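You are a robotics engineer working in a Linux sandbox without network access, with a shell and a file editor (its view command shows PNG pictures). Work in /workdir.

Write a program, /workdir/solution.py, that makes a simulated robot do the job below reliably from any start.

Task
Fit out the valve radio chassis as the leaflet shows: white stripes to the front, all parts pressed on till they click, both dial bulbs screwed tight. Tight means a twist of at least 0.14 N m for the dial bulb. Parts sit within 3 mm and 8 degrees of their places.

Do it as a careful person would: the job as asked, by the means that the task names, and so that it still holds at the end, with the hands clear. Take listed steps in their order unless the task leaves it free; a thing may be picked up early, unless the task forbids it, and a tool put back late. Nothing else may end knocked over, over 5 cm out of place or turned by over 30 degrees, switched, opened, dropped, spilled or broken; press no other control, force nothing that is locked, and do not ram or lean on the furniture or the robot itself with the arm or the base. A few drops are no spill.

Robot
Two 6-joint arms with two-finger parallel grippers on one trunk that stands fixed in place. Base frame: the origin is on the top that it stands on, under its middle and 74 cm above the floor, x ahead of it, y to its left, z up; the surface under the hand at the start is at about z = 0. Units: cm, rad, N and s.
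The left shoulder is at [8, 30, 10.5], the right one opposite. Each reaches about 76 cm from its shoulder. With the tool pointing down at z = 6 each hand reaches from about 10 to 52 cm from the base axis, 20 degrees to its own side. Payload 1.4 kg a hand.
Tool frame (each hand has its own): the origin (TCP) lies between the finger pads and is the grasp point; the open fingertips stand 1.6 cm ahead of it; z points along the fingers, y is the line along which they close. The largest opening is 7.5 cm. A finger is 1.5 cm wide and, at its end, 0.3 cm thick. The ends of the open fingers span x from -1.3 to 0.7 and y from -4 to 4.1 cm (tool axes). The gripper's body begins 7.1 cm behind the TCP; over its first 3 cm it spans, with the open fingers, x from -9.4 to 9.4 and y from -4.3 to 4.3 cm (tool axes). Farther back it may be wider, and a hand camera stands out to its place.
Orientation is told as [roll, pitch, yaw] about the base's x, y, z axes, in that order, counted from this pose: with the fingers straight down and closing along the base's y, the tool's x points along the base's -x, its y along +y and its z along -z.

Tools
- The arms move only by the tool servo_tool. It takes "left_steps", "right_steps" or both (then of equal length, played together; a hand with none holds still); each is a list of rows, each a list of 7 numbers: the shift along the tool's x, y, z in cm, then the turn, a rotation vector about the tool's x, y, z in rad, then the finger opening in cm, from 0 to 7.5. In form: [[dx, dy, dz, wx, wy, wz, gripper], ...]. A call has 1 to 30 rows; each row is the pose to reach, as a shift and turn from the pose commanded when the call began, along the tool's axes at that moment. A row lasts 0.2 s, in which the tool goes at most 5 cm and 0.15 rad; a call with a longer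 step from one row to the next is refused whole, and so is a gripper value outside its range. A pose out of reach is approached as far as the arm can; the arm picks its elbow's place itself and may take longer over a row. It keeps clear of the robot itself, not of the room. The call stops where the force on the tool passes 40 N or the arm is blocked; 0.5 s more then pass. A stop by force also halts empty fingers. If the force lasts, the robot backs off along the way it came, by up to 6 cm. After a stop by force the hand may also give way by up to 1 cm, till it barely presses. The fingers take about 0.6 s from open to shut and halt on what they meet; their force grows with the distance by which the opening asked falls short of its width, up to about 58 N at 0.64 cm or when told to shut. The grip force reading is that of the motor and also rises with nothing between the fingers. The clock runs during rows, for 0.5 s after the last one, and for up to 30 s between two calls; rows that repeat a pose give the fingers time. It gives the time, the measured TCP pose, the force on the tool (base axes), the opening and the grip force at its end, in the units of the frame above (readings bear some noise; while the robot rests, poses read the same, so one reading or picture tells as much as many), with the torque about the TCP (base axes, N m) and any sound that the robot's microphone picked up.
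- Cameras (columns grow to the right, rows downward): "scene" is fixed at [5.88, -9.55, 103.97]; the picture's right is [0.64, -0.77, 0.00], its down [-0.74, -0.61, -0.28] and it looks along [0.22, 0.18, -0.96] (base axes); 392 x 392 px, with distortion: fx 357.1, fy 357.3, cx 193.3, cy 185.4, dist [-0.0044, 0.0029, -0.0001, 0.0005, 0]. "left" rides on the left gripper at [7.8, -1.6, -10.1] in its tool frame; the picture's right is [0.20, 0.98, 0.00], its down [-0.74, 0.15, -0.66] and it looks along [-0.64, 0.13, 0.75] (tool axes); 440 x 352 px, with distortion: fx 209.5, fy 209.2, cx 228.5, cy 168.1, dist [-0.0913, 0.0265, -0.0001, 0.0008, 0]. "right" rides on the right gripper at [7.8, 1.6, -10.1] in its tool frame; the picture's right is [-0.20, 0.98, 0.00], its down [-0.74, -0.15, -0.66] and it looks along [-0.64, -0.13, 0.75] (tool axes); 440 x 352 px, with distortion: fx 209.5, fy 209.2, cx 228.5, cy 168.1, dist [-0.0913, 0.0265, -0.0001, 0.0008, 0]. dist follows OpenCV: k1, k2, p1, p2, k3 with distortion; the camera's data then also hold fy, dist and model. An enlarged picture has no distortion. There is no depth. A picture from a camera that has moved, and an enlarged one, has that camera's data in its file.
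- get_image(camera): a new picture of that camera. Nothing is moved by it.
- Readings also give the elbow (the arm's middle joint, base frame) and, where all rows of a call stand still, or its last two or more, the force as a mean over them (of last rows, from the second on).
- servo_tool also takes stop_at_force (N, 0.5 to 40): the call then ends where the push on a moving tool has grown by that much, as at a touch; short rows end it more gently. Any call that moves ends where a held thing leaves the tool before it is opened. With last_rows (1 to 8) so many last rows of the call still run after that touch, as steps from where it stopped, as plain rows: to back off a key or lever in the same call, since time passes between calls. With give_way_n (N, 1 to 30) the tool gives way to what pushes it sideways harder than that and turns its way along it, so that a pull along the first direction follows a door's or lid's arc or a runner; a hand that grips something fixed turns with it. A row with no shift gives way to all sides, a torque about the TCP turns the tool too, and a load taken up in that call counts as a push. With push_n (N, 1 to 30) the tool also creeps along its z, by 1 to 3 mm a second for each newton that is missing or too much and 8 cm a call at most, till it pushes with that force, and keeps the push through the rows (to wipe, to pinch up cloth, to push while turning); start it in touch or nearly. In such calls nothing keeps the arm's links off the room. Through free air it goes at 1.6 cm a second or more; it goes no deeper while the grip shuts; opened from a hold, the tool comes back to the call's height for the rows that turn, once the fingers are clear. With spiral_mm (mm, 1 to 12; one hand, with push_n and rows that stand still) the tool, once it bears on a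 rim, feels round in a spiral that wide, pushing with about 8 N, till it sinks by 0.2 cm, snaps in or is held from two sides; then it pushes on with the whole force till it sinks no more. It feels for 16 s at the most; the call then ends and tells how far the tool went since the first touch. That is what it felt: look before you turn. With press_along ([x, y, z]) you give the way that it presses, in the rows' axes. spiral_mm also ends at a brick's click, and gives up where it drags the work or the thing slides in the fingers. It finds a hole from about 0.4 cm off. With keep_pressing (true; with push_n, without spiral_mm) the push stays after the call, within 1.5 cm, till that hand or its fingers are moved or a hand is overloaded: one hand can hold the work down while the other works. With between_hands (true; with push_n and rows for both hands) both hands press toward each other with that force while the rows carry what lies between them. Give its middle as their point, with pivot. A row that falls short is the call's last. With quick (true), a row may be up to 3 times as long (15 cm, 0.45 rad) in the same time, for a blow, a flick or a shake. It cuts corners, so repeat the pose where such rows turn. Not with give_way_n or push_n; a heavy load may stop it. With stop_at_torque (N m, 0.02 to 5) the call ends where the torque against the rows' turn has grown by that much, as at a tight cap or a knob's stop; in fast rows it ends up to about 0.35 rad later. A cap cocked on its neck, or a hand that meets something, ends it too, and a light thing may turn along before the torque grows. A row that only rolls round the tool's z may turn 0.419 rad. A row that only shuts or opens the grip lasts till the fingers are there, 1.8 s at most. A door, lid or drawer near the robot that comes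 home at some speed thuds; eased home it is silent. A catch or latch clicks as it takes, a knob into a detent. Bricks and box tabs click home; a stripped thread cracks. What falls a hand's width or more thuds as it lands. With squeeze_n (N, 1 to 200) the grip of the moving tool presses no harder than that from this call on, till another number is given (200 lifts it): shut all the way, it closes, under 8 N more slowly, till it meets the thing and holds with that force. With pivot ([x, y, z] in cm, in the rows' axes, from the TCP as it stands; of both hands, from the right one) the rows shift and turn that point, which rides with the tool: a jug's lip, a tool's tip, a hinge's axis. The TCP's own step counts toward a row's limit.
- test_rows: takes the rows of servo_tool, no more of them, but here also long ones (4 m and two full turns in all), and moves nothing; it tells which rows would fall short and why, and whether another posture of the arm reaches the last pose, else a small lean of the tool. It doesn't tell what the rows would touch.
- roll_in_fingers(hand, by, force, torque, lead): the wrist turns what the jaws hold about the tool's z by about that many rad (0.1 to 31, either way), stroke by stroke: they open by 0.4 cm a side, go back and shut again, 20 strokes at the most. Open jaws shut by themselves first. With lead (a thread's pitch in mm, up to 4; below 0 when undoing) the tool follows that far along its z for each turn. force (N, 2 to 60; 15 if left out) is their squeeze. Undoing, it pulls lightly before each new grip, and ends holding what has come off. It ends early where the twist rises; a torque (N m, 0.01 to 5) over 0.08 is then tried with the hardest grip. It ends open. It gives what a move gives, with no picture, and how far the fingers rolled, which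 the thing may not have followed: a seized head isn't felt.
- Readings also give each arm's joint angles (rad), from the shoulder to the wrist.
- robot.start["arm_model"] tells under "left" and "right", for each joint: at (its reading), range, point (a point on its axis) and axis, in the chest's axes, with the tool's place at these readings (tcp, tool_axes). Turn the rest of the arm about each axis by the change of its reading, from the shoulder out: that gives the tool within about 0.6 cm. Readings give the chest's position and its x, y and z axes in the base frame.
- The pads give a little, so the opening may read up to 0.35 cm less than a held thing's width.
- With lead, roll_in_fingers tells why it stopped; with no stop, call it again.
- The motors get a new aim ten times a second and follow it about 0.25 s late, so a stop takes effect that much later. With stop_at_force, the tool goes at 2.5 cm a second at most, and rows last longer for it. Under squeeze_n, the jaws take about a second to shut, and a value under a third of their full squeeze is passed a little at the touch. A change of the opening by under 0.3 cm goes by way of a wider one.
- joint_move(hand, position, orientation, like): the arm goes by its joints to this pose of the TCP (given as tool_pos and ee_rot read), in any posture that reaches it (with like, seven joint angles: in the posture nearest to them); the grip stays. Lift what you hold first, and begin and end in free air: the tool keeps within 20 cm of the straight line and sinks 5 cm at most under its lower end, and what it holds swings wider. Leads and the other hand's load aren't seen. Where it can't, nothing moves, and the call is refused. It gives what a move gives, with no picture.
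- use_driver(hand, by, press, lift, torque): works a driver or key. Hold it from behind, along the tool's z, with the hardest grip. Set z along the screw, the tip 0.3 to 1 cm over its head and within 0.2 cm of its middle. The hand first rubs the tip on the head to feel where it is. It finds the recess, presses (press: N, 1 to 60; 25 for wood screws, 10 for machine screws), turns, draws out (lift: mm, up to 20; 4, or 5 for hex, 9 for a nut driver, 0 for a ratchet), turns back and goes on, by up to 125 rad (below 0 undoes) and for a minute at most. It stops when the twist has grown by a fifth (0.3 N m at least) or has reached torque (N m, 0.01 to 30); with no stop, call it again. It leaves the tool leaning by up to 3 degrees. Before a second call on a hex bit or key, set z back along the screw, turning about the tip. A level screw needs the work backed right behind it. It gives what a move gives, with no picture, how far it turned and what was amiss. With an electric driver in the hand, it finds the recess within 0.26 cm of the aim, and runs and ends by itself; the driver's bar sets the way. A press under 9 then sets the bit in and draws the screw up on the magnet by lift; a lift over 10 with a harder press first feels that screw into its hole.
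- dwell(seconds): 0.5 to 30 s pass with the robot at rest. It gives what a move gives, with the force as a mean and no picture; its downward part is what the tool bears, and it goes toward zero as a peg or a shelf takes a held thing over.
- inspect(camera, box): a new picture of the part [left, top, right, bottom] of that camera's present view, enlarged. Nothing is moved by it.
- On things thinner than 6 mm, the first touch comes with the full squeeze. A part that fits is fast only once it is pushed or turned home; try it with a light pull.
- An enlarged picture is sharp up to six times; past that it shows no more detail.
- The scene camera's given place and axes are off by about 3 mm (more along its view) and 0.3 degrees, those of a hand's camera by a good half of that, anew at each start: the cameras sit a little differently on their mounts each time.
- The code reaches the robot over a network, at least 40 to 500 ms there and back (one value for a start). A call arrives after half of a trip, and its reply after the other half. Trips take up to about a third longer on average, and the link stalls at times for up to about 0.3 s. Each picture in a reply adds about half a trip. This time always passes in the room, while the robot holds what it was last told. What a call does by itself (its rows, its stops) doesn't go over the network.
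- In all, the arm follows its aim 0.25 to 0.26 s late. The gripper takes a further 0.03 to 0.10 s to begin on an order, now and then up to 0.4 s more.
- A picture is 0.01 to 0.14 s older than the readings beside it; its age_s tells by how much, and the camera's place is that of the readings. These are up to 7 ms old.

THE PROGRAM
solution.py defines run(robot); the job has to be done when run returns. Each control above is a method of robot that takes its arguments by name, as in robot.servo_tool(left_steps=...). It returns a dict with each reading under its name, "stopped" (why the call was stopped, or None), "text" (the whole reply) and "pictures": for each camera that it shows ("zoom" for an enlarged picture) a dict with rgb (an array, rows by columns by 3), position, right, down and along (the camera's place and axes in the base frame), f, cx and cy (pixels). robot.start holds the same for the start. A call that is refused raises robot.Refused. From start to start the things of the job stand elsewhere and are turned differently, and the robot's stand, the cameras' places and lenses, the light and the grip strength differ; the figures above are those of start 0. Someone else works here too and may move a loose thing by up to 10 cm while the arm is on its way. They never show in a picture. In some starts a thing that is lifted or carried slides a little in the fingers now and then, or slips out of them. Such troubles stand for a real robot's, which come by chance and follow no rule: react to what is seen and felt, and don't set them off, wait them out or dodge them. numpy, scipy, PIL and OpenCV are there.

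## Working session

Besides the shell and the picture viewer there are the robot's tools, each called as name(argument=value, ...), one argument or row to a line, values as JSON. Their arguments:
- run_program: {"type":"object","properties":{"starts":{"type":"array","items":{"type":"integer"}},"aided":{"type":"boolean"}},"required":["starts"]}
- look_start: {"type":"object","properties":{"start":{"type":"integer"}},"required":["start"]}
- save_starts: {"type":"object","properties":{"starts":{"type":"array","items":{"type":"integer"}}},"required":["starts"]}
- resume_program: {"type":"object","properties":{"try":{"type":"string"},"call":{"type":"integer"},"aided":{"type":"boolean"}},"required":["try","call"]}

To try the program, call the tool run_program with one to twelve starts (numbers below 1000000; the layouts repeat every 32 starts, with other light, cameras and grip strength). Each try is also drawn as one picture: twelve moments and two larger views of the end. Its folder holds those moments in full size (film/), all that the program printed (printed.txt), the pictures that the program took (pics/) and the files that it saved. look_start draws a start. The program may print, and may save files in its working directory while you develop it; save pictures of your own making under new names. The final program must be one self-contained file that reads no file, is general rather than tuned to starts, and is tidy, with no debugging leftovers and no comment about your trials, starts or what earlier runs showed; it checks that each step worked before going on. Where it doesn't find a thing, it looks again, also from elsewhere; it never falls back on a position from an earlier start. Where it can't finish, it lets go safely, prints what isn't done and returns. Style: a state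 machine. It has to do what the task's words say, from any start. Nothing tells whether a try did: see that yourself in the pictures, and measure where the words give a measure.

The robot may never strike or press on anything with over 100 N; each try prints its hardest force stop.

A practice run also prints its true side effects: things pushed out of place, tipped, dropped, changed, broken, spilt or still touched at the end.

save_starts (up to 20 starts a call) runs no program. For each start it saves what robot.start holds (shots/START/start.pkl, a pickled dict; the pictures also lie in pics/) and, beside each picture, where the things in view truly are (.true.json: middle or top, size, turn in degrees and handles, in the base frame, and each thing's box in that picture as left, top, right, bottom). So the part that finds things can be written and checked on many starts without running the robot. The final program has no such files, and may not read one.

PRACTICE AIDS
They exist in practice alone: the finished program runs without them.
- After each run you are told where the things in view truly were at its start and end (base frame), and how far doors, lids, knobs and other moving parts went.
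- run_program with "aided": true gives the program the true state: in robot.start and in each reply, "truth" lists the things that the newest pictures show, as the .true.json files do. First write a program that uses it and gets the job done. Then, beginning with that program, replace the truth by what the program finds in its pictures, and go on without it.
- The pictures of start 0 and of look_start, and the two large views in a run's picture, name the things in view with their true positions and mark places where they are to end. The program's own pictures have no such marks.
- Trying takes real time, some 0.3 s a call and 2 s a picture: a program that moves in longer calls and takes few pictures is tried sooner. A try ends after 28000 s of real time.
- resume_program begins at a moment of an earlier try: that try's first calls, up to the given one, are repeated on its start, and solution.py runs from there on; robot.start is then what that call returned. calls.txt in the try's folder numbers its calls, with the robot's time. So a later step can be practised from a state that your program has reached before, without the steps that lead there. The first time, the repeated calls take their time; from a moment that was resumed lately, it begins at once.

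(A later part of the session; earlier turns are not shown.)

```bash
cd /workdir && cat src/c_models.py src/d_arm.py
```

```text
# ---------------------------------------------------------------- the kit
PLATE, BAKELITE, CHARCOAL, WHITE, BLACK = (135, 138, 130), (70, 45, 36), (48, 46, 42), (230, 225, 215), (14, 12, 10)
FORMER, METAL, BRASS, VALVE_BASE = (135, 85, 45), (170, 170, 165), (190, 150, 50), (28, 26, 26)
PINS = ((0.98, 0), (0, 0.8), (0, -0.8), (-0.65, 0))
DECK, SOCKET_TOP, FRONT_TOP = 4.22, 5.92, 5.82
BACK_ROW, MIDDLE_ROW, FRONT_ROW = 7.2, 0.4, -7.3


def block_at(low, high):
    """A box as the arm's planning knows it: pose, half sizes and whether it is round."""
    low, high = np.array(low, float), np.array(high, float)
    return pose(p=(low + high) / 2), (high - low) / 2, False


def post_at(x, y, radius, bottom, top):
    return pose(p=(x, y, (bottom + top) / 2)), np.array([radius, radius, (top - bottom) / 2]), True


def placed(bulk, T):
    return [(T @ P, half, is_round) for P, half, is_round in bulk]


def chassis_model():
    s, bulk = Shape(), [block_at((-10.5, -16.5, 0), (10.5, 16.5, DECK)), block_at((4.9, -15.7, 0), (10.2, -10.0, 8.8))]
    s.box((-10.37, -16.4, 0), (10.37, 16.4, DECK), None, 0.25, foot=False)
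    s.box((5.06, -15.46, DECK), (10.06, -10.21, 8.72), CHARCOAL, 0.5, foot=False)
    labels = [(4.35, 13.5, (200, 200, 195)), (4.35, 7.2, (62, 85, 135)), (4.35, 1.0, (62, 85, 135)), (4.35, -5.6, (70, 70, 66)),
              (-2.45, 14.0, (70, 130, 80)), (-2.45, 8.4, (180, 70, 62)), (-2.45, 2.8, (200, 160, 55)),
              (-2.45, -2.8, (180, 70, 62)), (-2.45, -8.4, (115, 75, 135)), (-2.45, -14.0, (175, 135, 70)),
              (-9.25, 14.0, (205, 115, 70)), (-9.25, -14.0, (220, 205, 160))]
    for x, y, colour in labels:
        s.label(x, y, DECK, 0.9, 1.4, colour, PLATE, 1.5)
    sockets = [(BACK_ROW, 13.5, False), (BACK_ROW, -5.6, False)] + [(MIDDLE_ROW, 14 - 5.6 * k, k % 2 == 0) for k in range(6)]
    for x, y, ringed in sockets:
        r, z = 1.74 if ringed else 1.89, SOCKET_TOP
        if ringed:
            s.lathe(x, y, [(1.95, DECK, None, None), (1.95, 5.07, None, None)], 0.5)
        s.lathe(x, y, [(r, 5.07 if ringed else DECK, BAKELITE, False), (r, z, BAKELITE, False)])
        for dx, dy in PINS:
            s.disc(x + dx, y + dy, z, 0.29, BLACK, BAKELITE, 0.5)
        s.patch([(x - r, y - 0.17, z), (x - 1.09, y - 0.17, z), (x - 1.09, y + 0.17, z), (x - r, y + 0.17, z)],
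                WHITE, BAKELITE, sides=(0, 1, 2))
        bulk.append(post_at(x, y, 1.9, DECK, z))
    for y in (7.2, 1.0):
        s.lathe(BACK_ROW, y, [(1.69, DECK, CHARCOAL, False), (1.69, SOCKET_TOP, CHARCOAL, False)])
        s.disc(BACK_ROW, y, SOCKET_TOP, 0.55, BLACK, CHARCOAL, 0.5)
        bulk.append(post_at(BACK_ROW, y, 1.7, DECK, SOCKET_TOP))
    for side in (1, -1):
        low, high = (FRONT_ROW - 0.93, 14 * side - 1.72, DECK), (FRONT_ROW + 0.93, 14 * side + 1.72, FRONT_TOP)
        s.box(low, high, CHARCOAL)
        for dy in (0.96, -0.96):
            s.disc(FRONT_ROW, 14 * side + dy, FRONT_TOP, 0.34, BLACK, CHARCOAL, 0.5)
        s.lathe(FRONT_ROW, 9.6 * side, [(0.81, DECK, None, None), (0.81, FRONT_TOP, None, True)])
        s.disc(FRONT_ROW, 9.6 * side, FRONT_TOP, 0.54, None, None)
        bulk += [block_at(low, high), post_at(FRONT_ROW, 9.6 * side, 0.8, DECK, FRONT_TOP)]
    for y in (4.9, 0, -4.9):
        s.lathe(FRONT_ROW, y, [(0.28, 4.7, BRASS, None), (0.28, 5.6, BRASS, False)], sides=16)
        bulk += [post_at(FRONT_ROW, y, 0.3, DECK, 5.7), post_at(FRONT_ROW, y, 0.7, DECK, 4.6)]
    return s.done(), bulk


def add_pins(s, places, radius, length):
    for x, y in places:
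        s.lathe(x, y, [(radius - 0.08, -length, None, False), (radius, 0.15 - length, None, None), (radius, 0, None, None)], sides=16)


def valve_shape(colour, glass):
    s = Shape()
    s.lathe(0, 0, [(1.525, 0, VALVE_BASE, False), (1.525, 2.15, VALVE_BASE, True)])
    s.lathe(0, 0, [(r, z, colour, False if k else None) for k, (r, z) in enumerate(glass)])
    s.patch([(-1.55, 0.18, 0.07), (-1.55, -0.18, 0.07), (-1.55, -0.18, 2.05), (-1.55, 0.18, 2.05)], WHITE, VALVE_BASE, 2.0)
    add_pins(s, PINS, 0.16, 1.5)
    return s.done()


def coil_shape(colour):
    s = Shape()
    s.lathe(0, 0, [(1.48, 0, FORMER, True), (1.48, 1.45, colour, None), (1.55, 1.5, colour, True), (1.55, 3.95, colour, True),
                   (1.48, 4.0, FORMER, None), (1.48, 4.5, FORMER, False), (1.38, 4.58, FORMER, False)])
    s.disc(0, 0, 4.6, 1.33, colour, FORMER)
    s.patch([(-1.42, -0.165, 4.62), (-0.47, -0.165, 4.62), (-0.47, 0.165, 4.62), (-1.42, 0.165, 4.62)], WHITE, colour, 2.0, (0, 1, 2))
    add_pins(s, PINS, 0.16, 1.5)
    return s.done()


def capacitor_shape(colour):
    s = Shape()
    s.lathe(0, 0, [(1.39, 0, None, True), (1.39, 0.47, None, None), (1.5, 0.52, METAL, True), (1.5, 1.4, colour, True),
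                   (1.5, 6.0, METAL, True), (1.5, 6.65, None, False), (1.35, 6.8, None, True)])
    add_pins(s, [(0, 0)], 0.4, 1.5)
    return s.done()


def can_shape():
    s = Shape()
    s.lathe(0, 0, [(2.2, 0, None, False), (2.2, 7.0, None, True), (2.02, 7.2, None, True)])
    return s.done()


def knob_shape(colour, radius):
    s = Shape()
    s.lathe(0, 0, [(radius, 0, colour, False), (radius, 1.8, colour, False), (radius - 0.1, 1.9, colour, False)])
    return s.done()


def bulb_shape():
    s = Shape()
    s.lathe(0, 0, [(0.46, -0.9, None, False), (0.46, 0, None, None)], sides=16)
    s.lathe(0, 0, [(0.45, 0, None, False), (0.75, 0.45, None, False), (0.75, 1.6, None, False), (0.55, 2.08, None, False),
                   (0.2, 2.3, None, False)])
    return s.done()


def block_shape(colour):
    s = Shape()
    s.box((-0.8, -1.6, 0), (0.8, 1.6, 1.9), colour)
    add_pins(s, [(0, 0.96), (0, -0.96)], 0.2, 1.4)
    return s.done()


STRAIGHT_GLASS = ((1.44, 2.15), (1.70, 3.2), (1.70, 7.55), (1.14, 8.62), (0.37, 9.0))
BLACK_GLASS = ((1.41, 2.15), (1.45, 3.2), (2.1, 6.65), (2.06, 7.7), (1.43, 8.97), (0.43, 9.4))
CLEAR_GLASS = ((1.4, 2.15), (1.5, 3.25), (2.05, 6.0), (1.95, 6.8), (1.36, 8.26), (1.34, 9.15), (0.5, 9.9))
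CHASSIS, CHASSIS_BULK = chassis_model()


# ---------------------------------------------------------------- keeping clear of things
class Room:
    """Boxes and cylinders over the table, to be kept clear of."""

    def __init__(self, bulk):
        self.poses = np.array([T for T, _, _ in bulk], np.float32)
        self.halves = np.array([half for _, half, _ in bulk], np.float32)
        self.round = np.array([is_round for _, _, is_round in bulk])
        self.extent = (np.abs(self.poses[:, :3, :3]) @ self.halves[:, :, None])[:, :, 0]

    def clearance(self, balls, most=3.0):
        """For balls (x, y, z, radius) of any leading shape: the room around each, up to so much."""
        flat = balls.reshape(-1, 4).astype(np.float32).T.copy()
        gaps = np.minimum(flat[2] - flat[3], most)
        reach = flat[3] + most
        low, high = flat[:3] - reach, flat[:3] + reach
        starts, ends = self.poses[:, :3, 3] - self.extent, self.poses[:, :3, 3] + self.extent
        for k in np.flatnonzero((starts < high.max(1, initial=-999)).all(1) & (ends > low.min(1, initial=999)).all(1)):
            near = np.flatnonzero(((starts[k, :, None] < high) & (ends[k, :, None] > low)).all(0))
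            out = np.abs(self.poses[k, :3, :3].T @ (flat[:3, near] - self.poses[k, :3, 3:]))
            if self.round[k]:
                out = np.array([np.hypot(out[0], out[1]), out[2]]) - self.halves[k, 1:, None]
            else:
                out -= self.halves[k, :, None]
            distance = np.linalg.norm(np.maximum(out, 0), axis=0) + np.minimum(out.max(0), 0)
            gaps[near] = np.minimum(gaps[near], distance - flat[3, near])
        return gaps.reshape(balls.shape[:-1])


def finger_balls():
    """One finger as balls; y counts outwards from its inner face."""
    balls = []
    for z, radius, count in ((1.42, 0.2, 3), (0.75, 0.32, 3), (-0.15, 0.48, 3), (-1.25, 0.68, 3), (-2.6, 0.95, 3)):
        for x in np.linspace(0.6 - 0.8 * radius, z - 2.15 + 1.2 * radius, count):
            balls.append((x, radius, z, radius))
    return np.array(balls + [(x, 1.3, -5.0, 1.6) for x in (-0.4, -3.0, -5.6, -8.3)])


FINGER_BALLS = finger_balls()
TIP_BALLS = 18
BODY_BALLS = np.array([(x, y, -7.5, 2.0) for x in (-0.9, -4.4, -7.9) for y in (-3.3, 0, 3.3)]
                      + [(-4.4, 0, -11.5, 3.6), (-7.8, 0, -10, 2.6), (-4.4, 0, -16.6, 4.5)])
CAMERA_BALLS = np.array([(8.4, 1.7, -10.7, 2.2), (5.2, 1.1, -11.2, 1.3), (2.2, 0.6, -11.4, 1.3)])
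CAMERA_MOUNT = {"left": pose(rot((-0.599, -0.488, 1.303)), (7.758, -1.606, -9.998)),
                "right": pose(rot((-0.515, -0.633, 1.690)), (7.762, 1.607, -10.069))}
NO_LOAD = np.zeros((0, 4))


def moved_balls(T, balls):
    centres = apply(T, balls[..., :3])
    return np.concatenate([centres, np.broadcast_to(balls[..., 3:], centres.shape[:-1] + (1,))], -1)


def dense(path, step=0.03):
    """A path of joint angles with no joint going farther than so much from point to point."""
    path = np.asarray(path)
    counts = np.maximum(np.ceil(np.abs(np.diff(path[:, :6], axis=0)).max(1) / step), 1).astype(int)
    return np.vstack([a + (b - a) * np.arange(n)[:, None] / n for a, b, n in zip(path, path[1:], counts)] + [path[-1]])


def gripper_solids(opening):
    """What the gripper hides from its own camera, with a little to spare."""
    corners = np.array([(0.75, -0.12, 1.75), (-0.7, -0.12, 1.75), (0.75, 0.5, 1.75), (-0.7, 0.5, 1.75),
                        (0.85, -0.05, -5.6), (0.85, 3.0, -5.6), (-7.9, -0.05, -5.6), (-7.9, 3.0, -5.6)])
    fingers = [hull_planes((corners + (0, opening / 2, 0)) * (1, side, 1)) for side in (1, -1)]
    return Solids(fingers + [box_planes((-9.6, -6.5, -16), (1.0, 6.5, -5.5))])


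# ---------------------------------------------------------------- one arm
STIFFNESS = np.array([80.0, 80.0, 80.0, 10.0, 10.0, 10.0])
FRICTION = np.array([5.0, 10.0, 9.0, 8.0, 7.0, 8.0]) * 1e-3
# How far the hand may truly lie from its readings: joint zeros, sag of the joints, the stand, the camera's mount, the rest.
ERROR_SIZES = np.r_[0.015, 0.025, 0.03, 0.04, 0.035, 0.035, 0.001, 0.025, 0.025, 0.04, 0.02, 0.005,
                    0.8, 0.8, 0.4, 0.01, 0.01, 0.02, [0.12] * 3, [0.004] * 3, [0.045] * 3, [0.002] * 3]
ZEROS, SAG, STAND, MOUNT, REST = (slice(k, k + 6) for k in range(0, 30, 6))


class Arm:
    """Moves one arm, and learns from its camera where its hand truly is."""

    def __init__(self, robot, side):
        self.robot, self.side = robot, side
        self.errors, self.doubt = np.zeros(30), np.diag(ERROR_SIZES ** 2)
        self.read(robot.start)
        self.aim, self.aim_known = self.joints.copy(), False
        self.opening, self.last_look = 7.5, self.joints
        self.lens = View(robot.start["pictures"][side])
        self.fixed_balls = np.vstack([BODY_BALLS, CAMERA_BALLS * (1, -1 if side == "left" else 1, 1, 1)])

    def read(self, reply):
        q = joints_from_reading(self.side, reply[self.side + "_joint angles"])
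        weights = np.repeat([100.0, 1500.0], 3)
        gap = difference(pose_from_reading(self.side, reply), forward(self.side, q)) * weights
        rows = np.vstack([jacobian(self.side, q) * weights[:, None], 2000 * np.eye(6)])
        self.joints = q + np.linalg.lstsq(rows, np.r_[gap, np.zeros(6)], rcond=None)[0]
        self.width = reply[self.side + "_gripper_width"]
        self.force = np.array(reply.get(self.side + "_mean force", reply[self.side + "_force"]))
        self.reply = reply
        return reply

    # where the hand is
    def weight_levers(self, q):
        T, points, axes = arm_chain(self.side, q)
        middle = T[..., None, :3, 3] - 12 * T[..., None, :3, 2] - 4 * T[..., None, :3, 0]
        return (np.cross(middle - points, -EZ) * axes).sum(-1) / 30

    def joint_errors(self, q):
        return self.errors[ZEROS] + self.errors[SAG] * self.weight_levers(q)

    def ends(self):
        base, stand, mount, rest = pose(p=ARM_BASE[self.side]), self.errors[STAND], self.errors[MOUNT], self.errors[REST]
        return nudged(base, stand) @ inv(base), nudged(np.eye(4), mount + rest)

    def hand(self, q=None):
        q = self.joints if q is None else q
        before, after = self.ends()
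        return before @ forward(self.side, q + self.joint_errors(q)) @ after

    def solve(self, T):
        """The readings at which the hand truly has these poses, and how far they are inside its reach."""
        before, after = self.ends()
        true, margin = inverse(self.side, inv(before) @ T @ inv(after))
        q = true - self.joint_errors(true - self.joint_errors(true))
        return q, np.minimum(margin, np.minimum(q - JOINT_LOW, JOINT_HIGH - q).min(-1))

    def sensitivity(self, point):
        """How the errors shift and turn the hand, told about a point in the room."""
        T, J = self.hand(), jacobian(self.side, self.joints, point)
        own = lever(point - T[:3, 3]) @ np.kron(np.eye(2), T[:3, :3])
        return np.hstack([J, J * self.weight_levers(self.joints), lever(point - ARM_BASE[self.side]), own, own])

    def uncertainty(self, point):
        G = self.sensitivity(point)
        return G @ self.doubt @ G.T

    def learn(self, fit, T):
        """Takes in that a thing known to stand at T was seen as the fit tells."""
        G = -self.sensitivity(T[:3, 3])
        before = G @ self.doubt @ G.T
        after = np.linalg.inv(np.linalg.inv(before) + fit.information)
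        gain = self.doubt @ G.T @ np.linalg.inv(before)
        self.errors = self.errors + gain @ difference(fit.T, T)
        self.doubt = self.doubt - gain @ (before - after) @ gain.T

    def forget_locals(self):
        kept = np.ones(30)
        kept[REST] = 0.9 * np.exp(-np.abs(self.joints - self.last_look).sum() / 0.5)
        fresh = (1 - kept ** 2) * ERROR_SIZES ** 2
        fresh[STAND] += np.array([0.015, 0.015, 0, 0, 0, 0.0003]) ** 2
        self.errors, self.doubt = self.errors * kept, self.doubt * np.outer(kept, kept) + np.diag(fresh)
        self.last_look = self.joints

    # pictures
    def look(self, points=None, size=None):
        """A picture, enlarged on some points with so much around them if they are given."""
        self.forget_locals()
        if points is None:
            picture = self.robot.get_image(camera=self.side)["pictures"][self.side]
        else:
            pixels, depth = self.aimed(self.lens).project(np.atleast_2d(points))
            rim = size * self.lens.focal[0] / np.maximum(depth, 3.0)[:, None]
            low, high, whole = (pixels - rim).min(0), (pixels + rim).max(0), self.lens.size
            span = whole * np.clip(((high - low) / whole).max(), 0.17, 0.99)
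            corner = np.clip((low + high - span) / 2, 0, whole - span - 1)
            picture = self.robot.inspect(camera=self.side, box=[int(v) for v in (*corner, *(corner + span))])["pictures"]["zoom"]
        return self.aimed(View(picture))

    def aimed(self, view):
        T = self.hand()
        view.camera, view.blockers = T @ CAMERA_MOUNT[self.side], gripper_solids(self.width).at(T)
        return view

    # room taken up
    def balls(self, q, opening, load=NO_LOAD, T=None):
        """The hand, what it holds and the arm as balls; the fingertips come first."""
        T = self.hand(q) if T is None else T
        finger = FINGER_BALLS + np.multiply.outer(np.divide(opening, 2), [0, 1, 0, 0])[..., None, :]
        fingers = np.stack([finger, finger * (1, -1, 1, 1)], -2).reshape(finger.shape[:-2] + (-1, 4))
        _, points, axes = arm_chain(self.side, q)
        links = [points[..., 4, :] - 4.0 * axes[..., 4, :], points[..., 3, :]]
        links += [points[..., 3, :] + s * (points[..., 2, :] - points[..., 3, :]) for s in (0.25, 0.5, 0.75, 1.0)]
        links = np.stack(links, -2)
        links = np.concatenate([links, np.full(links.shape[:-1] + (1,), 5.0)], -1)
        return np.concatenate([moved_balls(T, fingers), moved_balls(T, np.vstack([self.fixed_balls, load])), links], -2)

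    def clearance(self, room, q, opening, load=NO_LOAD, T=None):
        balls = self.balls(q, opening, load, T)
        gaps = room.clearance(balls)
        points, hand = arm_chain(self.side, q)[1], balls[..., :-4, :]
        for a, b, radius in ((0, 1, 5.0), (1, 2, 4.0)):
            start, span = points[..., a:a + 1, :], points[..., b:b + 1, :] - points[..., a:a + 1, :]
            share = np.clip(((hand[..., :3] - start) * span).sum(-1) / (span * span).sum(-1), 0, 1)
            distance = np.linalg.norm(hand[..., :3] - start - share[..., None] * span, axis=-1)
            gaps[..., :-4] = np.minimum(gaps[..., :-4], distance - hand[..., 3] - radius)
        return gaps

    def bulk(self):
        """This arm as something for the other one to keep clear of."""
        points = arm_chain(self.side, self.joints)[1]
        upper = [np.r_[points[1] + s * (points[2] - points[1]), 5.0] for s in (0, 0.25, 0.5, 0.75)]
        balls = np.vstack([self.balls(self.joints, self.opening)[2 * len(FINGER_BALLS) - 8:], upper, np.r_[self.hand()[:3, 3], 4.0]])
        return [post_at(x, y, r + 2, z - r - 2, z + r + 2) for x, y, z, r in balls] + [post_at(*points[0, :2], 7.0, 0, 12)]

    # moving
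    def play(self, aims, opening=None, **options):
        """Sends joint aims as rows; tells why they were stopped, if they were."""
        self.opening = self.opening if opening is None else float(np.clip(opening, 0, 7.5))
        aims = np.clip(np.atleast_2d(aims), JOINT_LOW + 0.002, JOINT_HIGH - 0.002)
        for first in range(0, len(aims), 30):
            steps = inv(forward(self.side, self.aim)) @ forward(self.side, aims[first:first + 30])
            rows = np.c_[steps[:, :3, 3], rotvec(steps[:, :3, :3]), np.full(len(steps), self.opening)]
            self.aim = aims[first:first + 30][-1]
            reply = self.read(self.robot.servo_tool(**{self.side + "_steps": rows.tolist()}, **options))
            if reply["stopped"]:
                self.aim, self.aim_known = self.joints.copy(), False
                return reply["stopped"]
        return None

    def follow(self, path, speed=1.0, opening=None, rest=0, **options):
        """Goes from the present aim through the joint aims of a path, starting and ending gently."""
        path = np.vstack([self.aim, np.clip(path, JOINT_LOW + 0.002, JOINT_HIGH - 0.002)])
        path = dense(np.c_[path, np.r_[np.ravel(speed)[0], np.broadcast_to(speed, len(path) - 1)]])
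        path, speed = path[:, :6], path[1:, 6]
        T = forward(self.side, path)
        shifts = np.linalg.norm(np.diff(T[:, :3, 3], axis=0), axis=1)
        turns = np.linalg.norm(rotvec(T[1:, :3, :3] @ np.swapaxes(T[:-1, :3, :3], 1, 2)), axis=1)
        lengths = np.max([shifts / 4.7, turns / 0.14, np.abs(np.diff(path, axis=0)).max(1) / 0.2], axis=0) / speed
        marks = np.r_[0, np.cumsum(lengths + 1e-9)]
        count = int(np.ceil(marks[-1] + min(marks[-1], 2.0)))
        pace = np.minimum(np.minimum(np.arange(1, count + 1), np.arange(count, 0, -1)) / 3, 1.0)
        pace = pace if marks[-1] <= pace.sum() else np.ones(count)
        times = np.cumsum(pace) / pace.sum() * marks[-1]
        aims = np.array([np.interp(times, marks, column) for column in path.T]).T
        return self.play(np.vstack([aims] + [aims[-1]] * rest), opening, **options)

    def renew_aim(self):
        """In free air: makes the robot's aim and the one reckoned with here the same again."""
        q = np.clip(self.joints, JOINT_LOW + 0.03, JOINT_HIGH - 0.03)
        T = forward(self.side, q)
        angles = Rotation.from_matrix(T[:3, :3] @ TOOL_DOWN).as_euler("xyz")
        try:
            self.read(self.robot.joint_move(hand=self.side, position=T[:3, 3].tolist(), orientation=angles.tolist()))
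        except self.robot.Refused:
            return
        self.aim, self.aim_known = q, True

    def miss(self, q, point):
        """How far a point that rides with the hand, and the hand's turn, are from where they would be at q."""
        gap = jacobian(self.side, self.joints, point) @ (q - self.joints)
        return np.linalg.norm(gap[:3]), np.linalg.norm(gap[3:])

    def settle(self, T, point=None, within=0.1, tries=4):
        """Works off what friction leaves between the hand and a pose close by."""
        q = self.solve(T)[0]
        point = T[:3, 3] if point is None else point
        for _ in range(tries):
            shift, turn = self.miss(q, point)
            if shift < within and turn < 0.2 * within:
                return True
            lead = np.clip(self.aim - self.joints - 0.3 * (q - self.joints), -3 * FRICTION, 3 * FRICTION)
            if self.follow([q + np.where(np.abs(q - self.joints) > 2 * FRICTION, 0.8 * FRICTION * np.sign(q - self.joints), lead)], 0.6):
                return False
        return self.miss(q, point)[0] < 2 * within

    def push_aim(self, q, point, force):
        """The aim at which the soft joints, held at q, push with this force at this point."""
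        return q + jacobian(self.side, q, point)[:3].T @ force / 100 / STIFFNESS
```

```bash
cd /workdir && cat src/e_paths.py exp/h5.py exp/e6.py
```

```text
# ---------------------------------------------------------------- ways through the room
TRAVEL_GAP, TRAVEL_HEIGHT = 1.5, 6.0
JOINT_COSTS = np.array([1.0, 1.0, 0.8, 0.6, 0.6, 0.4])


def ladder(arm, q, pivot):
    """Joint angles that raise a point of the hand step by step, the hand leaning out as little as its wrist allows."""
    T = arm.hand(q)
    point = apply(T, pivot)
    out = np.array([np.cos(q[0]), np.sin(q[0]), 0])
    leans, shifts = (g.ravel() for g in np.meshgrid(np.arange(0, 1.3, 0.03), [0, 1.5, 4, 8, -1.5, -4, -8]))
    leaning = pose(rot(np.outer(leans, np.cross(out, EZ))), point + np.outer(shifts, out)) @ shifted(T, -point)
    rungs = [q]
    for height in np.arange(1.0, 25.0, 1.5):
        options, margins = arm.solve(shifted(leaning, height * EZ))
        costs = np.where((margins > 0.02) & (np.abs(options - rungs[-1]).max(1) < 0.6), leans + 0.15 * np.abs(shifts), np.inf)
        if np.isinf(costs.min()):
            break
        rungs.append(options[np.argmin(costs)])
    return np.array(rungs)


def route(arm, room, goal, opening, load=NO_LOAD):
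    """A clear path of joint angles from where the arm is to a goal, with a speed for each point; None if there is none."""
    def gaps(path):
        return arm.clearance(room, path, opening, load).min(-1)

    def lowest(path):
        balls = arm.balls(path, opening, load)
        return (balls[..., 2] - balls[..., 3]).min(-1)

    held = moved_balls(arm.hand(), load)
    pivot = load[np.argmin(held[:, 2]), :3] if len(load) else np.zeros(3)
    up, down = ladder(arm, arm.joints, pivot), ladder(arm, goal, pivot)
    rng = np.random.default_rng(0)
    for extra in (0, 60, 200):
        shares = rng.uniform(-0.1, 1.1, (extra + 12, 6))
        shares[:12] = np.repeat(np.linspace(0, 1, 4), 3)[:, None]
        vias = arm.joints + shares * (goal - arm.joints)
        vias[:, 1:4] = np.tile([(-0.3, 1.7, 0.9), (-0.5, 1.5, 1.2), (0.1, 1.2, 0.9)], (len(vias) // 3 + 1, 1))[:len(vias)]
        vias[12:] = np.clip(vias[12:] + rng.normal(0, 0.35, (extra, 6)), JOINT_LOW + 0.1, JOINT_HIGH - 0.1)
        nodes = np.vstack([up, down, vias])
        room_at, height = gaps(nodes), lowest(nodes)
        lengths = np.linalg.norm((nodes[:, None] - nodes) * JOINT_COSTS, axis=2)
        tools = forward(arm.side, nodes)[:, :3, 3]
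        short = (np.linalg.norm(tools[:, None] - tools, axis=2) < 6) & (lengths < 0.3)
        wanted = TRAVEL_GAP if extra < 200 else 0.5
        free = (room_at >= wanted) & (height >= TRAVEL_HEIGHT)
        needs = np.where(short, np.minimum(np.minimum.outer(room_at, room_at) - 0.1, wanted), wanted)
        usable = np.outer(free, free) | (short & (needs > 0))
        for first, count in ((0, len(up)), (len(up), len(down))):
            k = np.arange(first, first + count - 1)
            needs[k, k + 1] = needs[k + 1, k] = min(room_at[first] - 0.15, 0.15)
            usable[k, k + 1] = usable[k + 1, k] = True
        lengths = np.where(usable, lengths + 0.01 + 0.3 * lengths * np.exp(-np.minimum.outer(room_at, room_at)), 0)
        checked = set()
        for _ in range(80):
            cost, previous = dijkstra(lengths, indices=len(up), return_predecessors=True)
            if np.isinf(cost[0]):
                break
            way = [0]
            while way[-1] != len(up):
                way.append(previous[way[-1]])
            for a, b in zip(way, way[1:]):
                if (a, b) not in checked:
                    between = dense(nodes[[a, b]])
                    if gaps(between).min() < needs[a, b] or (not short[a, b] and free[a] and lowest(between).min() < TRAVEL_HEIGHT - 1):
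                        lengths[a, b] = lengths[b, a] = 0
                        break
                    checked.add((a, b))
            else:
                path = dense(nodes[way])[1:]
                return path, np.clip(gaps(path) / 2.5, 0.25, 1.0)
    return None
import pickle,time
np.set_printoptions(precision=2,suppress=True,linewidth=190)
OUT=open('out.txt','w',buffering=1); LOG=[]
def say(*a): print(*a,file=OUT)
def tool_rot(yaw=0.,tilt=0.): return rot_z(yaw)@rot_y(-tilt)@TOOL_DOWN
def draw(name,view,items,bl=Solids()):
    im=cv2.resize(view.rgb[:,:,::-1],None,fx=1.5,fy=1.5,interpolation=cv2.INTER_CUBIC)
    for shape,T in items:
        i,a,t,w=shape.outline(view,T,bl if shape is CHASSIS else Solids(),300)
        if not len(i): continue
        l,tg=shape.points(i,a); px,n=view.normals(apply(T,l),tg@T[:3,:3].T); o,c=view.nearest_edges(px,n,t,2)
        for p,oo,cc in zip(px,o,c): cv2.circle(im,tuple(np.rint(((p+.5)*1.5-.5)*16).astype(int)),12,(0,255,0) if cc>0.15 and abs(oo)<1 else (0,0,255),-1,cv2.LINE_AA,4)
    cv2.imwrite(f'v{len(LOG):02d}_{name}.png',im); LOG.append((name,view.rgb,view.camera,view.focal,view.centre,view.dist,view.blockers.bodies,[T for _,T in items]))
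K={'red valve':dict(shape=valve_shape((170,42,35),STRAIGHT_GLASS),r=1.7,top=9,tail=1.5,h=6.8,seat=(0.4,8.4,5.92)),
   'black valve':dict(shape=valve_shape((50,46,46),BLACK_GLASS),r=2.1,top=9.4,tail=1.5,h=7.5,seat=(7.2,-5.6,5.92)),
   'clear glass valve':dict(shape=valve_shape(None,CLEAR_GLASS),r=2.05,top=9.9,tail=1.5,h=6.8,seat=(7.2,13.5,5.92)),
   'purple coil':dict(shape=coil_shape((110,60,140)),r=1.55,top=4.6,tail=1.5,h=3.2,seat=(0.4,-8.4,5.92)),
   'green coil':dict(shape=coil_shape((50,120,60)),r=1.55,top=4.6,tail=1.5,h=3.2,seat=(0.4,14,5.92)),
   'screening can':dict(shape=can_shape(),r=2.2,top=7.2,tail=0,h=6.3,seat=(0.4,-8.4,4.22),enter=0.9),
   'brown fluted knob':dict(shape=knob_shape((60,35,25),1.28),r=1.3,top=1.9,tail=0,h=1.9,seat=(-7.3,-4.9,5.1),enter=0.7),
   'black fluted knob':dict(shape=knob_shape((30,30,30),1.88),r=1.9,top=1.9,tail=0,h=1.9,seat=(-7.3,0,5.1),enter=0.7),
   'dial bulb':dict(shape=bulb_shape(),r=.75,top=2.3,tail=.9,h=2.1,seat=(-7.3,-9.6,6.0))}
class X:
    def __init__(s,robot):
        s.robot=robot; s.arms={k:Arm(robot,k) for k in('left','right')}; s.things=[]
        for t in robot.start['truth']:
            c=np.array(t['centre']); R=rot_z(np.radians(t['yaw']+90))
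            if 'chassis' in t['name']: s.C=pose(R,(c[0],c[1],0))
            elif t['name'] in K and t['tilt']<10: s.things.append([t['name'],pose(R,(c[0],c[1],c[2]-t['size'][2]/2+K[t['name']]['tail']))])
            else: s.things.append(['other',pose(R,c),t['foot_top_z'][1],max(t['size'][:2] if t['tilt']<10 else t['size'])/2])
    def room(s,arm,skip=None):
        b=placed(CHASSIS_BULK+[(pose(rot_y(0.52),(23.3,0,0))@pose(p=(4,0,15)),np.array([4,21.5,15.5]),False),block_at((-17,19,0),(17,32,2)),block_at((-15,-33,0),(17,-18,2))],s.C)+[post_at(0,0,5,0,80)]
        for t in s.things:
            if t is skip: continue
            x,y,z=t[1][:3,3]; b.append(post_at(x,y,t[3],0,t[2]) if t[0]=='other' else post_at(x,y,K[t[0]]['r'],0,z+K[t[0]]['top']))
        return Room(b+s.arms['left' if arm.side=='right' else 'right'].bulk())
    def go(s,arm,T,load=NO_LOAD,skip=None,opening=None,q=None):
        if q is None: q,m=arm.solve(T); assert m>0,('reach',q,m)
        t=time.process_time(); r=route(arm,s.room(arm,skip),q,arm.width if opening is None else opening,load); assert r is not None,'no route'
        why=arm.follow(r[0],r[1],opening); say('go',arm.side,'cpu %.2f'%(time.process_time()-t),arm.reply['clock'],why or '')
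    def blockers(s,skip=None):
        B=Solids()
        for t in s.things:
            if t[0]!='other' and t is not skip: B=B+K[t[0]]['shape'].solids.at(t[1])
        return B
    def calib(s,arm,v,bl,wide=False):
        prior=arm.uncertainty(s.C[:3,3])
        f=search_shape(CHASSIS,[s.C],v,prior,30,bl,s.C)
        say(' chassis %.2f n%d surprise %.1f'%(f.score,f.count,f.surprise),difference(f.T,s.C)*[1,1,1,57,57,57])
        if f.score>0.25: arm.learn(f,s.C); arm.aimed(v)
    def prepare(s,arm):
        s.go(arm,None,q=np.array([arm.joints[0],-0.2,1.6,0.9,0,0])); arm.renew_aim()
        b=ARM_BASE[arm.side]; 
        for tgt,tilt,z,roll in (((0,0),.8,24,0),((3,4 if arm.side=='left' else -8),.4,16,0.8),((3,-2 if arm.side=='left' else -12),.4,16,-.8)):
            p=apply(s.C,[*tgt,0]); a=np.arctan2(*(p-b)[1::-1]); T=pose(rot_z(a)@rot_y(-tilt)@rot_z(roll)@TOOL_DOWN,p+z*EZ)
            s.go(arm,T); v=arm.look(); s.calib(arm,v,s.blockers(),True); draw('cal',v,[(CHASSIS,s.C)])
        say('errors',arm.errors/ERROR_SIZES)
    def park(s,arm): s.go(arm,None,q=np.array([1.2 if arm.side=='left' else -1.0,-0.4,1.7,0.9,0,0]))
    def tell(s,arm,tag,G,seat):
        P=inv(seat)@arm.hand()@G; extra=[l for l in arm.reply['text'].split('\n') if not l.startswith(('left','right','chest','clock'))]
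        say(f'  {tag} t{arm.reply["clock"]} at',P[:3,3],np.degrees(rotvec(P[:3,:3])).round(1),'F',arm.force.round(0),'w',arm.width,extra or '')
    def pick(s,arm,name,index=0,keyed=True,rise=0):
        th=[t for t in s.things if t[0]==name][index]; k=K[name]; seat=s.C@pose(p=k['seat']); room=s.room(arm,th)
        az=np.arange(36)*np.pi/18; best=None
        for al in np.arange(0,0.8,.1):
            G=pose(tool_rot(az,al),(0,0,k['h'])); 
            def cost(P,lift):
                q,m=arm.solve(P@G); m=np.minimum(m,arm.solve(shifted(P@G,lift*EZ))[1]); c=arm.clearance(room,q,2*k['r']+2).min(-1)
                return np.where((m>.04)&(c>0.05),al+.1*abs(q[:,5])+.3*abs(q[:,4]),99)
            a,b=cost(th[1],3),cost(seat,k.get('enter',k['tail'])+1.5+rise)
            tot=a[:,None]+b+(np.where(np.eye(36)>0,0,99) if keyed else 0); i,j=np.unravel_index(tot.argmin(),tot.shape)
            if best is None or tot[i,j]<best[0]: best=(tot[i,j],G[i],az[i]-az[j],al)
        assert best[0]<50,'no grasp'
        _,G,turn,al=best; seat=seat@pose(rot_z(-turn)); say('PICK',name,'tilt',al)
        T=th[1]@G; op=min(2*k['r']+2.2,7.5); pre=shifted(T,(k['top']-k['h']+2.4)*EZ)
        L=ladder(arm,arm.solve(T)[0],np.zeros(3)); n=int((k['top']-k['h']+2.4-1)/1.5)+2
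        s.go(arm,None,q=L[n],opening=op)
        mid=apply(th[1],[[0,0,0],[0,0,k['top']]]); v=arm.look(mid,k['r']+1.5)
        f=search_shape(k['shape'],[th[1]],v,spread([.5,.5,.15],[.01,.01,.1]),40,s.blockers(th),th[1]); say(' part %.2f'%f.score,difference(f.T,th[1])*[1,1,1,57,57,57]); draw('pre',v,[(k['shape'],f.T)])
        T=f.T@G; L=ladder(arm,arm.solve(T)[0],np.zeros(3))
        arm.follow(L[n::-1],0.3); arm.settle(T,within=.12); H=inv(arm.hand())@f.T
        arm.play([arm.aim]*3,0.0); s.tell(arm,'shut',H,f.T); say('   grip force',arm.reply[arm.side+'_gripper_force'])
        H=inv(arm.hand())@f.T; H[1,3]=0
        arm.follow([arm.solve(shifted(arm.hand(),d*EZ))[0] for d in (1,2,2.7)],0.15); s.tell(arm,'lifted',H,f.T)
        return th,k,H,seat
    def load(s,k,H): return moved_balls(H,np.array([(0,0,z,k['r']) for z in np.linspace(-k['tail']+k['r'],k['top']-k['r'],4)]))
    def sight(s,arm,th,k,H,seat,loose=1.):
        P=arm.hand()@H; v=arm.look(np.vstack([apply(P,[[0,0,0],[0,0,min(k['top'],4)]]),seat[:3,3]]),3.8)
        s.calib(arm,v,s.blockers(th)+k['shape'].solids.at(P)); P=arm.hand()@H
        f=fit_shape(k['shape'],P,[v],spread(.15*loose,.03*loose),(10,6,4,3,2),s.blockers(th)); H2=inv(arm.hand())@f.T
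        say(' held %.2f'%f.score,difference(H2,H)*[1,1,1,57,57,57],'axis y',(H2[1,3]+H2[1,2]*k['h']).round(2)); draw('held',v,[(CHASSIS,s.C),(k['shape'],f.T)],s.blockers(th)+k['shape'].solids.at(f.T))
        return H2
    def down(s,arm,H,P0,depth,force,rows=6):
        q0=arm.solve(P0@inv(H))[0]; lead0=arm.aim-arm.joints; aims=[]
        q1=arm.solve(shifted(P0,-depth*EZ)@inv(H))[0]; lead=np.where(abs(q1-q0)>0.004,FRICTION*np.sign(q1-q0),lead0)
        for u in np.arange(1,rows+1)/rows: aims.append(arm.push_aim(q0+u*(q1-q0),P0[:3,3],-EZ*force*u*u)+lead0+(lead-lead0)*min(1,2*u))
        return arm.play(aims+[aims[-1]]*2)
    def place(s,arm,th,k,H,seat,offsets,rise=0,top=34):
        e=k.get('enter',k['tail'])
        s.go(arm,shifted(seat,(e+1.2+rise)*EZ)@inv(H),s.load(k,H),th); H=s.sight(arm,th,k,H,seat)
        if rise:
            arm.settle(shifted(seat,(e+.3+rise)*EZ)@inv(H),seat[:3,3]+(e+rise)*EZ); arm.follow([arm.solve(shifted(seat,(e+.3+u)*EZ)@inv(H))[0] for u in np.linspace(rise,0,6)],.12)
        for n,off in enumerate(offsets):
            P0=seat@pose(rot_z(off[2]),(off[0],off[1],e+.25))
            if n: arm.follow([arm.solve(shifted(P0,.4*EZ)@inv(H))[0]],.15)
            arm.follow([arm.solve(P0@inv(H))[0]],.15); arm.settle(P0@inv(H),P0[:3,3]-e*EZ,.05)
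            if n==0: H=s.sight(arm,th,k,H,seat,.4); arm.settle(P0@inv(H),P0[:3,3]-e*EZ,.05)
            s.tell(arm,f'hover {off}',H,seat); s.down(arm,H,P0,.9,1.5); s.tell(arm,'   down',H,seat)
        P=arm.hand()@H; z=P[2,3]-seat[2,3]
        for F in range(4,top+1,5):
            z=max((arm.hand()@H)[2,3]-seat[2,3]-.4,-.2); q=arm.solve(shifted(seat,z*EZ)@inv(H))[0]
            why=arm.follow([arm.push_aim(q,seat[:3,3],-F*EZ)],.2,rest=2); s.tell(arm,f'press {F}',H,seat)
            if why or 'click' in arm.reply['text'].lower(): break
        arm.follow([arm.solve(seat@inv(H))[0]],.2,rest=2); s.tell(arm,'eased',H,seat)
        H=s.sight(arm,th,k,H,seat); s.tell(arm,'seen',H,seat); th[1]=arm.hand()@H
        return H
    def leave(s,arm,th,k,seat):
        arm.follow([arm.joints],.2); arm.play([arm.aim]*3,2*k['r']+1.6); s.tell(arm,'open',inv(arm.hand())@th[1],seat)
        L=ladder(arm,arm.joints,np.zeros(3)); arm.follow(L[:5],.3)
        if not arm.aim_known: arm.renew_aim()
        v=arm.look(np.vstack([seat[:3,3],apply(seat,[0,0,k['top']])]),4.5); s.calib(arm,v,s.blockers())
        f=fit_shape(k['shape'],th[1],[v],spread(.3,.05),(10,6,4,3,2),s.blockers(th)); say(' left at %.2f'%f.score,difference(f.T,seat)*[1,1,1,57,57,57]); draw('left',v,[(k['shape'],f.T)])
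def run(robot):
    x=X(robot); L,R=x.arms['left'],x.arms['right']
    def bulb():
        b=[t for t in R.reply.get('truth',[]) if 'bulb' in t['name'] and t['centre'][2]>5]
        return [(t['centre'][2],t['yaw'],t['tilt'],{k:v for k,v in t.items() if k not in('name','size','foot_top_z','centre','yaw','tilt','box')}) for t in b]
    def note(tag):
        extra=[l for l in R.reply['text'].split('\n') if not l.startswith(('left','right','chest','clock','truth'))]
        say(f'  {tag} t{R.reply["clock"]} roll {R.joints[5]:.2f} lead',((R.aim-R.joints)*1000).round(0),'F',R.force.round(0),'Mz',R.reply['right_torque'][2],'w',R.width,R.reply['right_gripper_force'],'z %.2f'%R.hand()[2,3],bulb(),str(extra)[:80] if extra else '')
    try:
        x.park(L); x.prepare(R)
        th,k,H,seat=x.pick(R,'dial bulb',keyed=False); H=x.place(R,th,k,H,seat,[(0,0,0)],top=0+4)
        T0=R.hand(); T0=pose(rot_z(np.arctan2(T0[1,1],T0[0,1])-np.pi/2)@TOOL_DOWN,[*(seat[:2,3]+(T0[:3,3]-(T0@H)[:3,3])[:2]),T0[2,3]])
        c=seat[:3,3]; z=0
        def at(a,z=0): return R.solve(pose(rot_z(-a),c)@shifted(T0,-c+z*EZ))[0]
        a0=0; lo=-1.5-R.joints[5]; hi=1.5-R.joints[5]
        def sweep(a,b,push,**kw):
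            qs=np.array([at(u,z) for u in np.linspace(a,b,12)]); d=np.gradient(qs,axis=0)
            return R.follow([R.push_aim(q,c,-push*EZ)+FRICTION*np.clip(e/.004,-1,1)*.8 for q,e in zip(qs[1:],d[1:])],.9,**kw)
        plan=[8]*5+[12,16,20,25,30,40,58] if x.C[1,3]<13 else [20]*5+[30,40,58]
        for sq in plan:
            R.play([R.aim]*2,0.0,squeeze_n=sq); note(f'shut {sq}')
            for u in range(3):
                sweep(a0+(hi-a0)*u/3,a0+(hi-a0)*(u+1)/3,2,rest=2); note('   turn')
            R.play([R.aim]*2,2.4); z=R.hand()[2,3]-T0[2,3]; sweep(hi,lo,0); a0=lo; R.settle(R.hand(at(lo,z)),within=.08)
            v=R.look(c+EZ,4); x.calib(R,v,x.blockers()); draw('bulb',v,[(CHASSIS,x.C)]); R.play([R.aim]); note('back')
    finally:
        pickle.dump(LOG,open('log.pkl','wb'))
```

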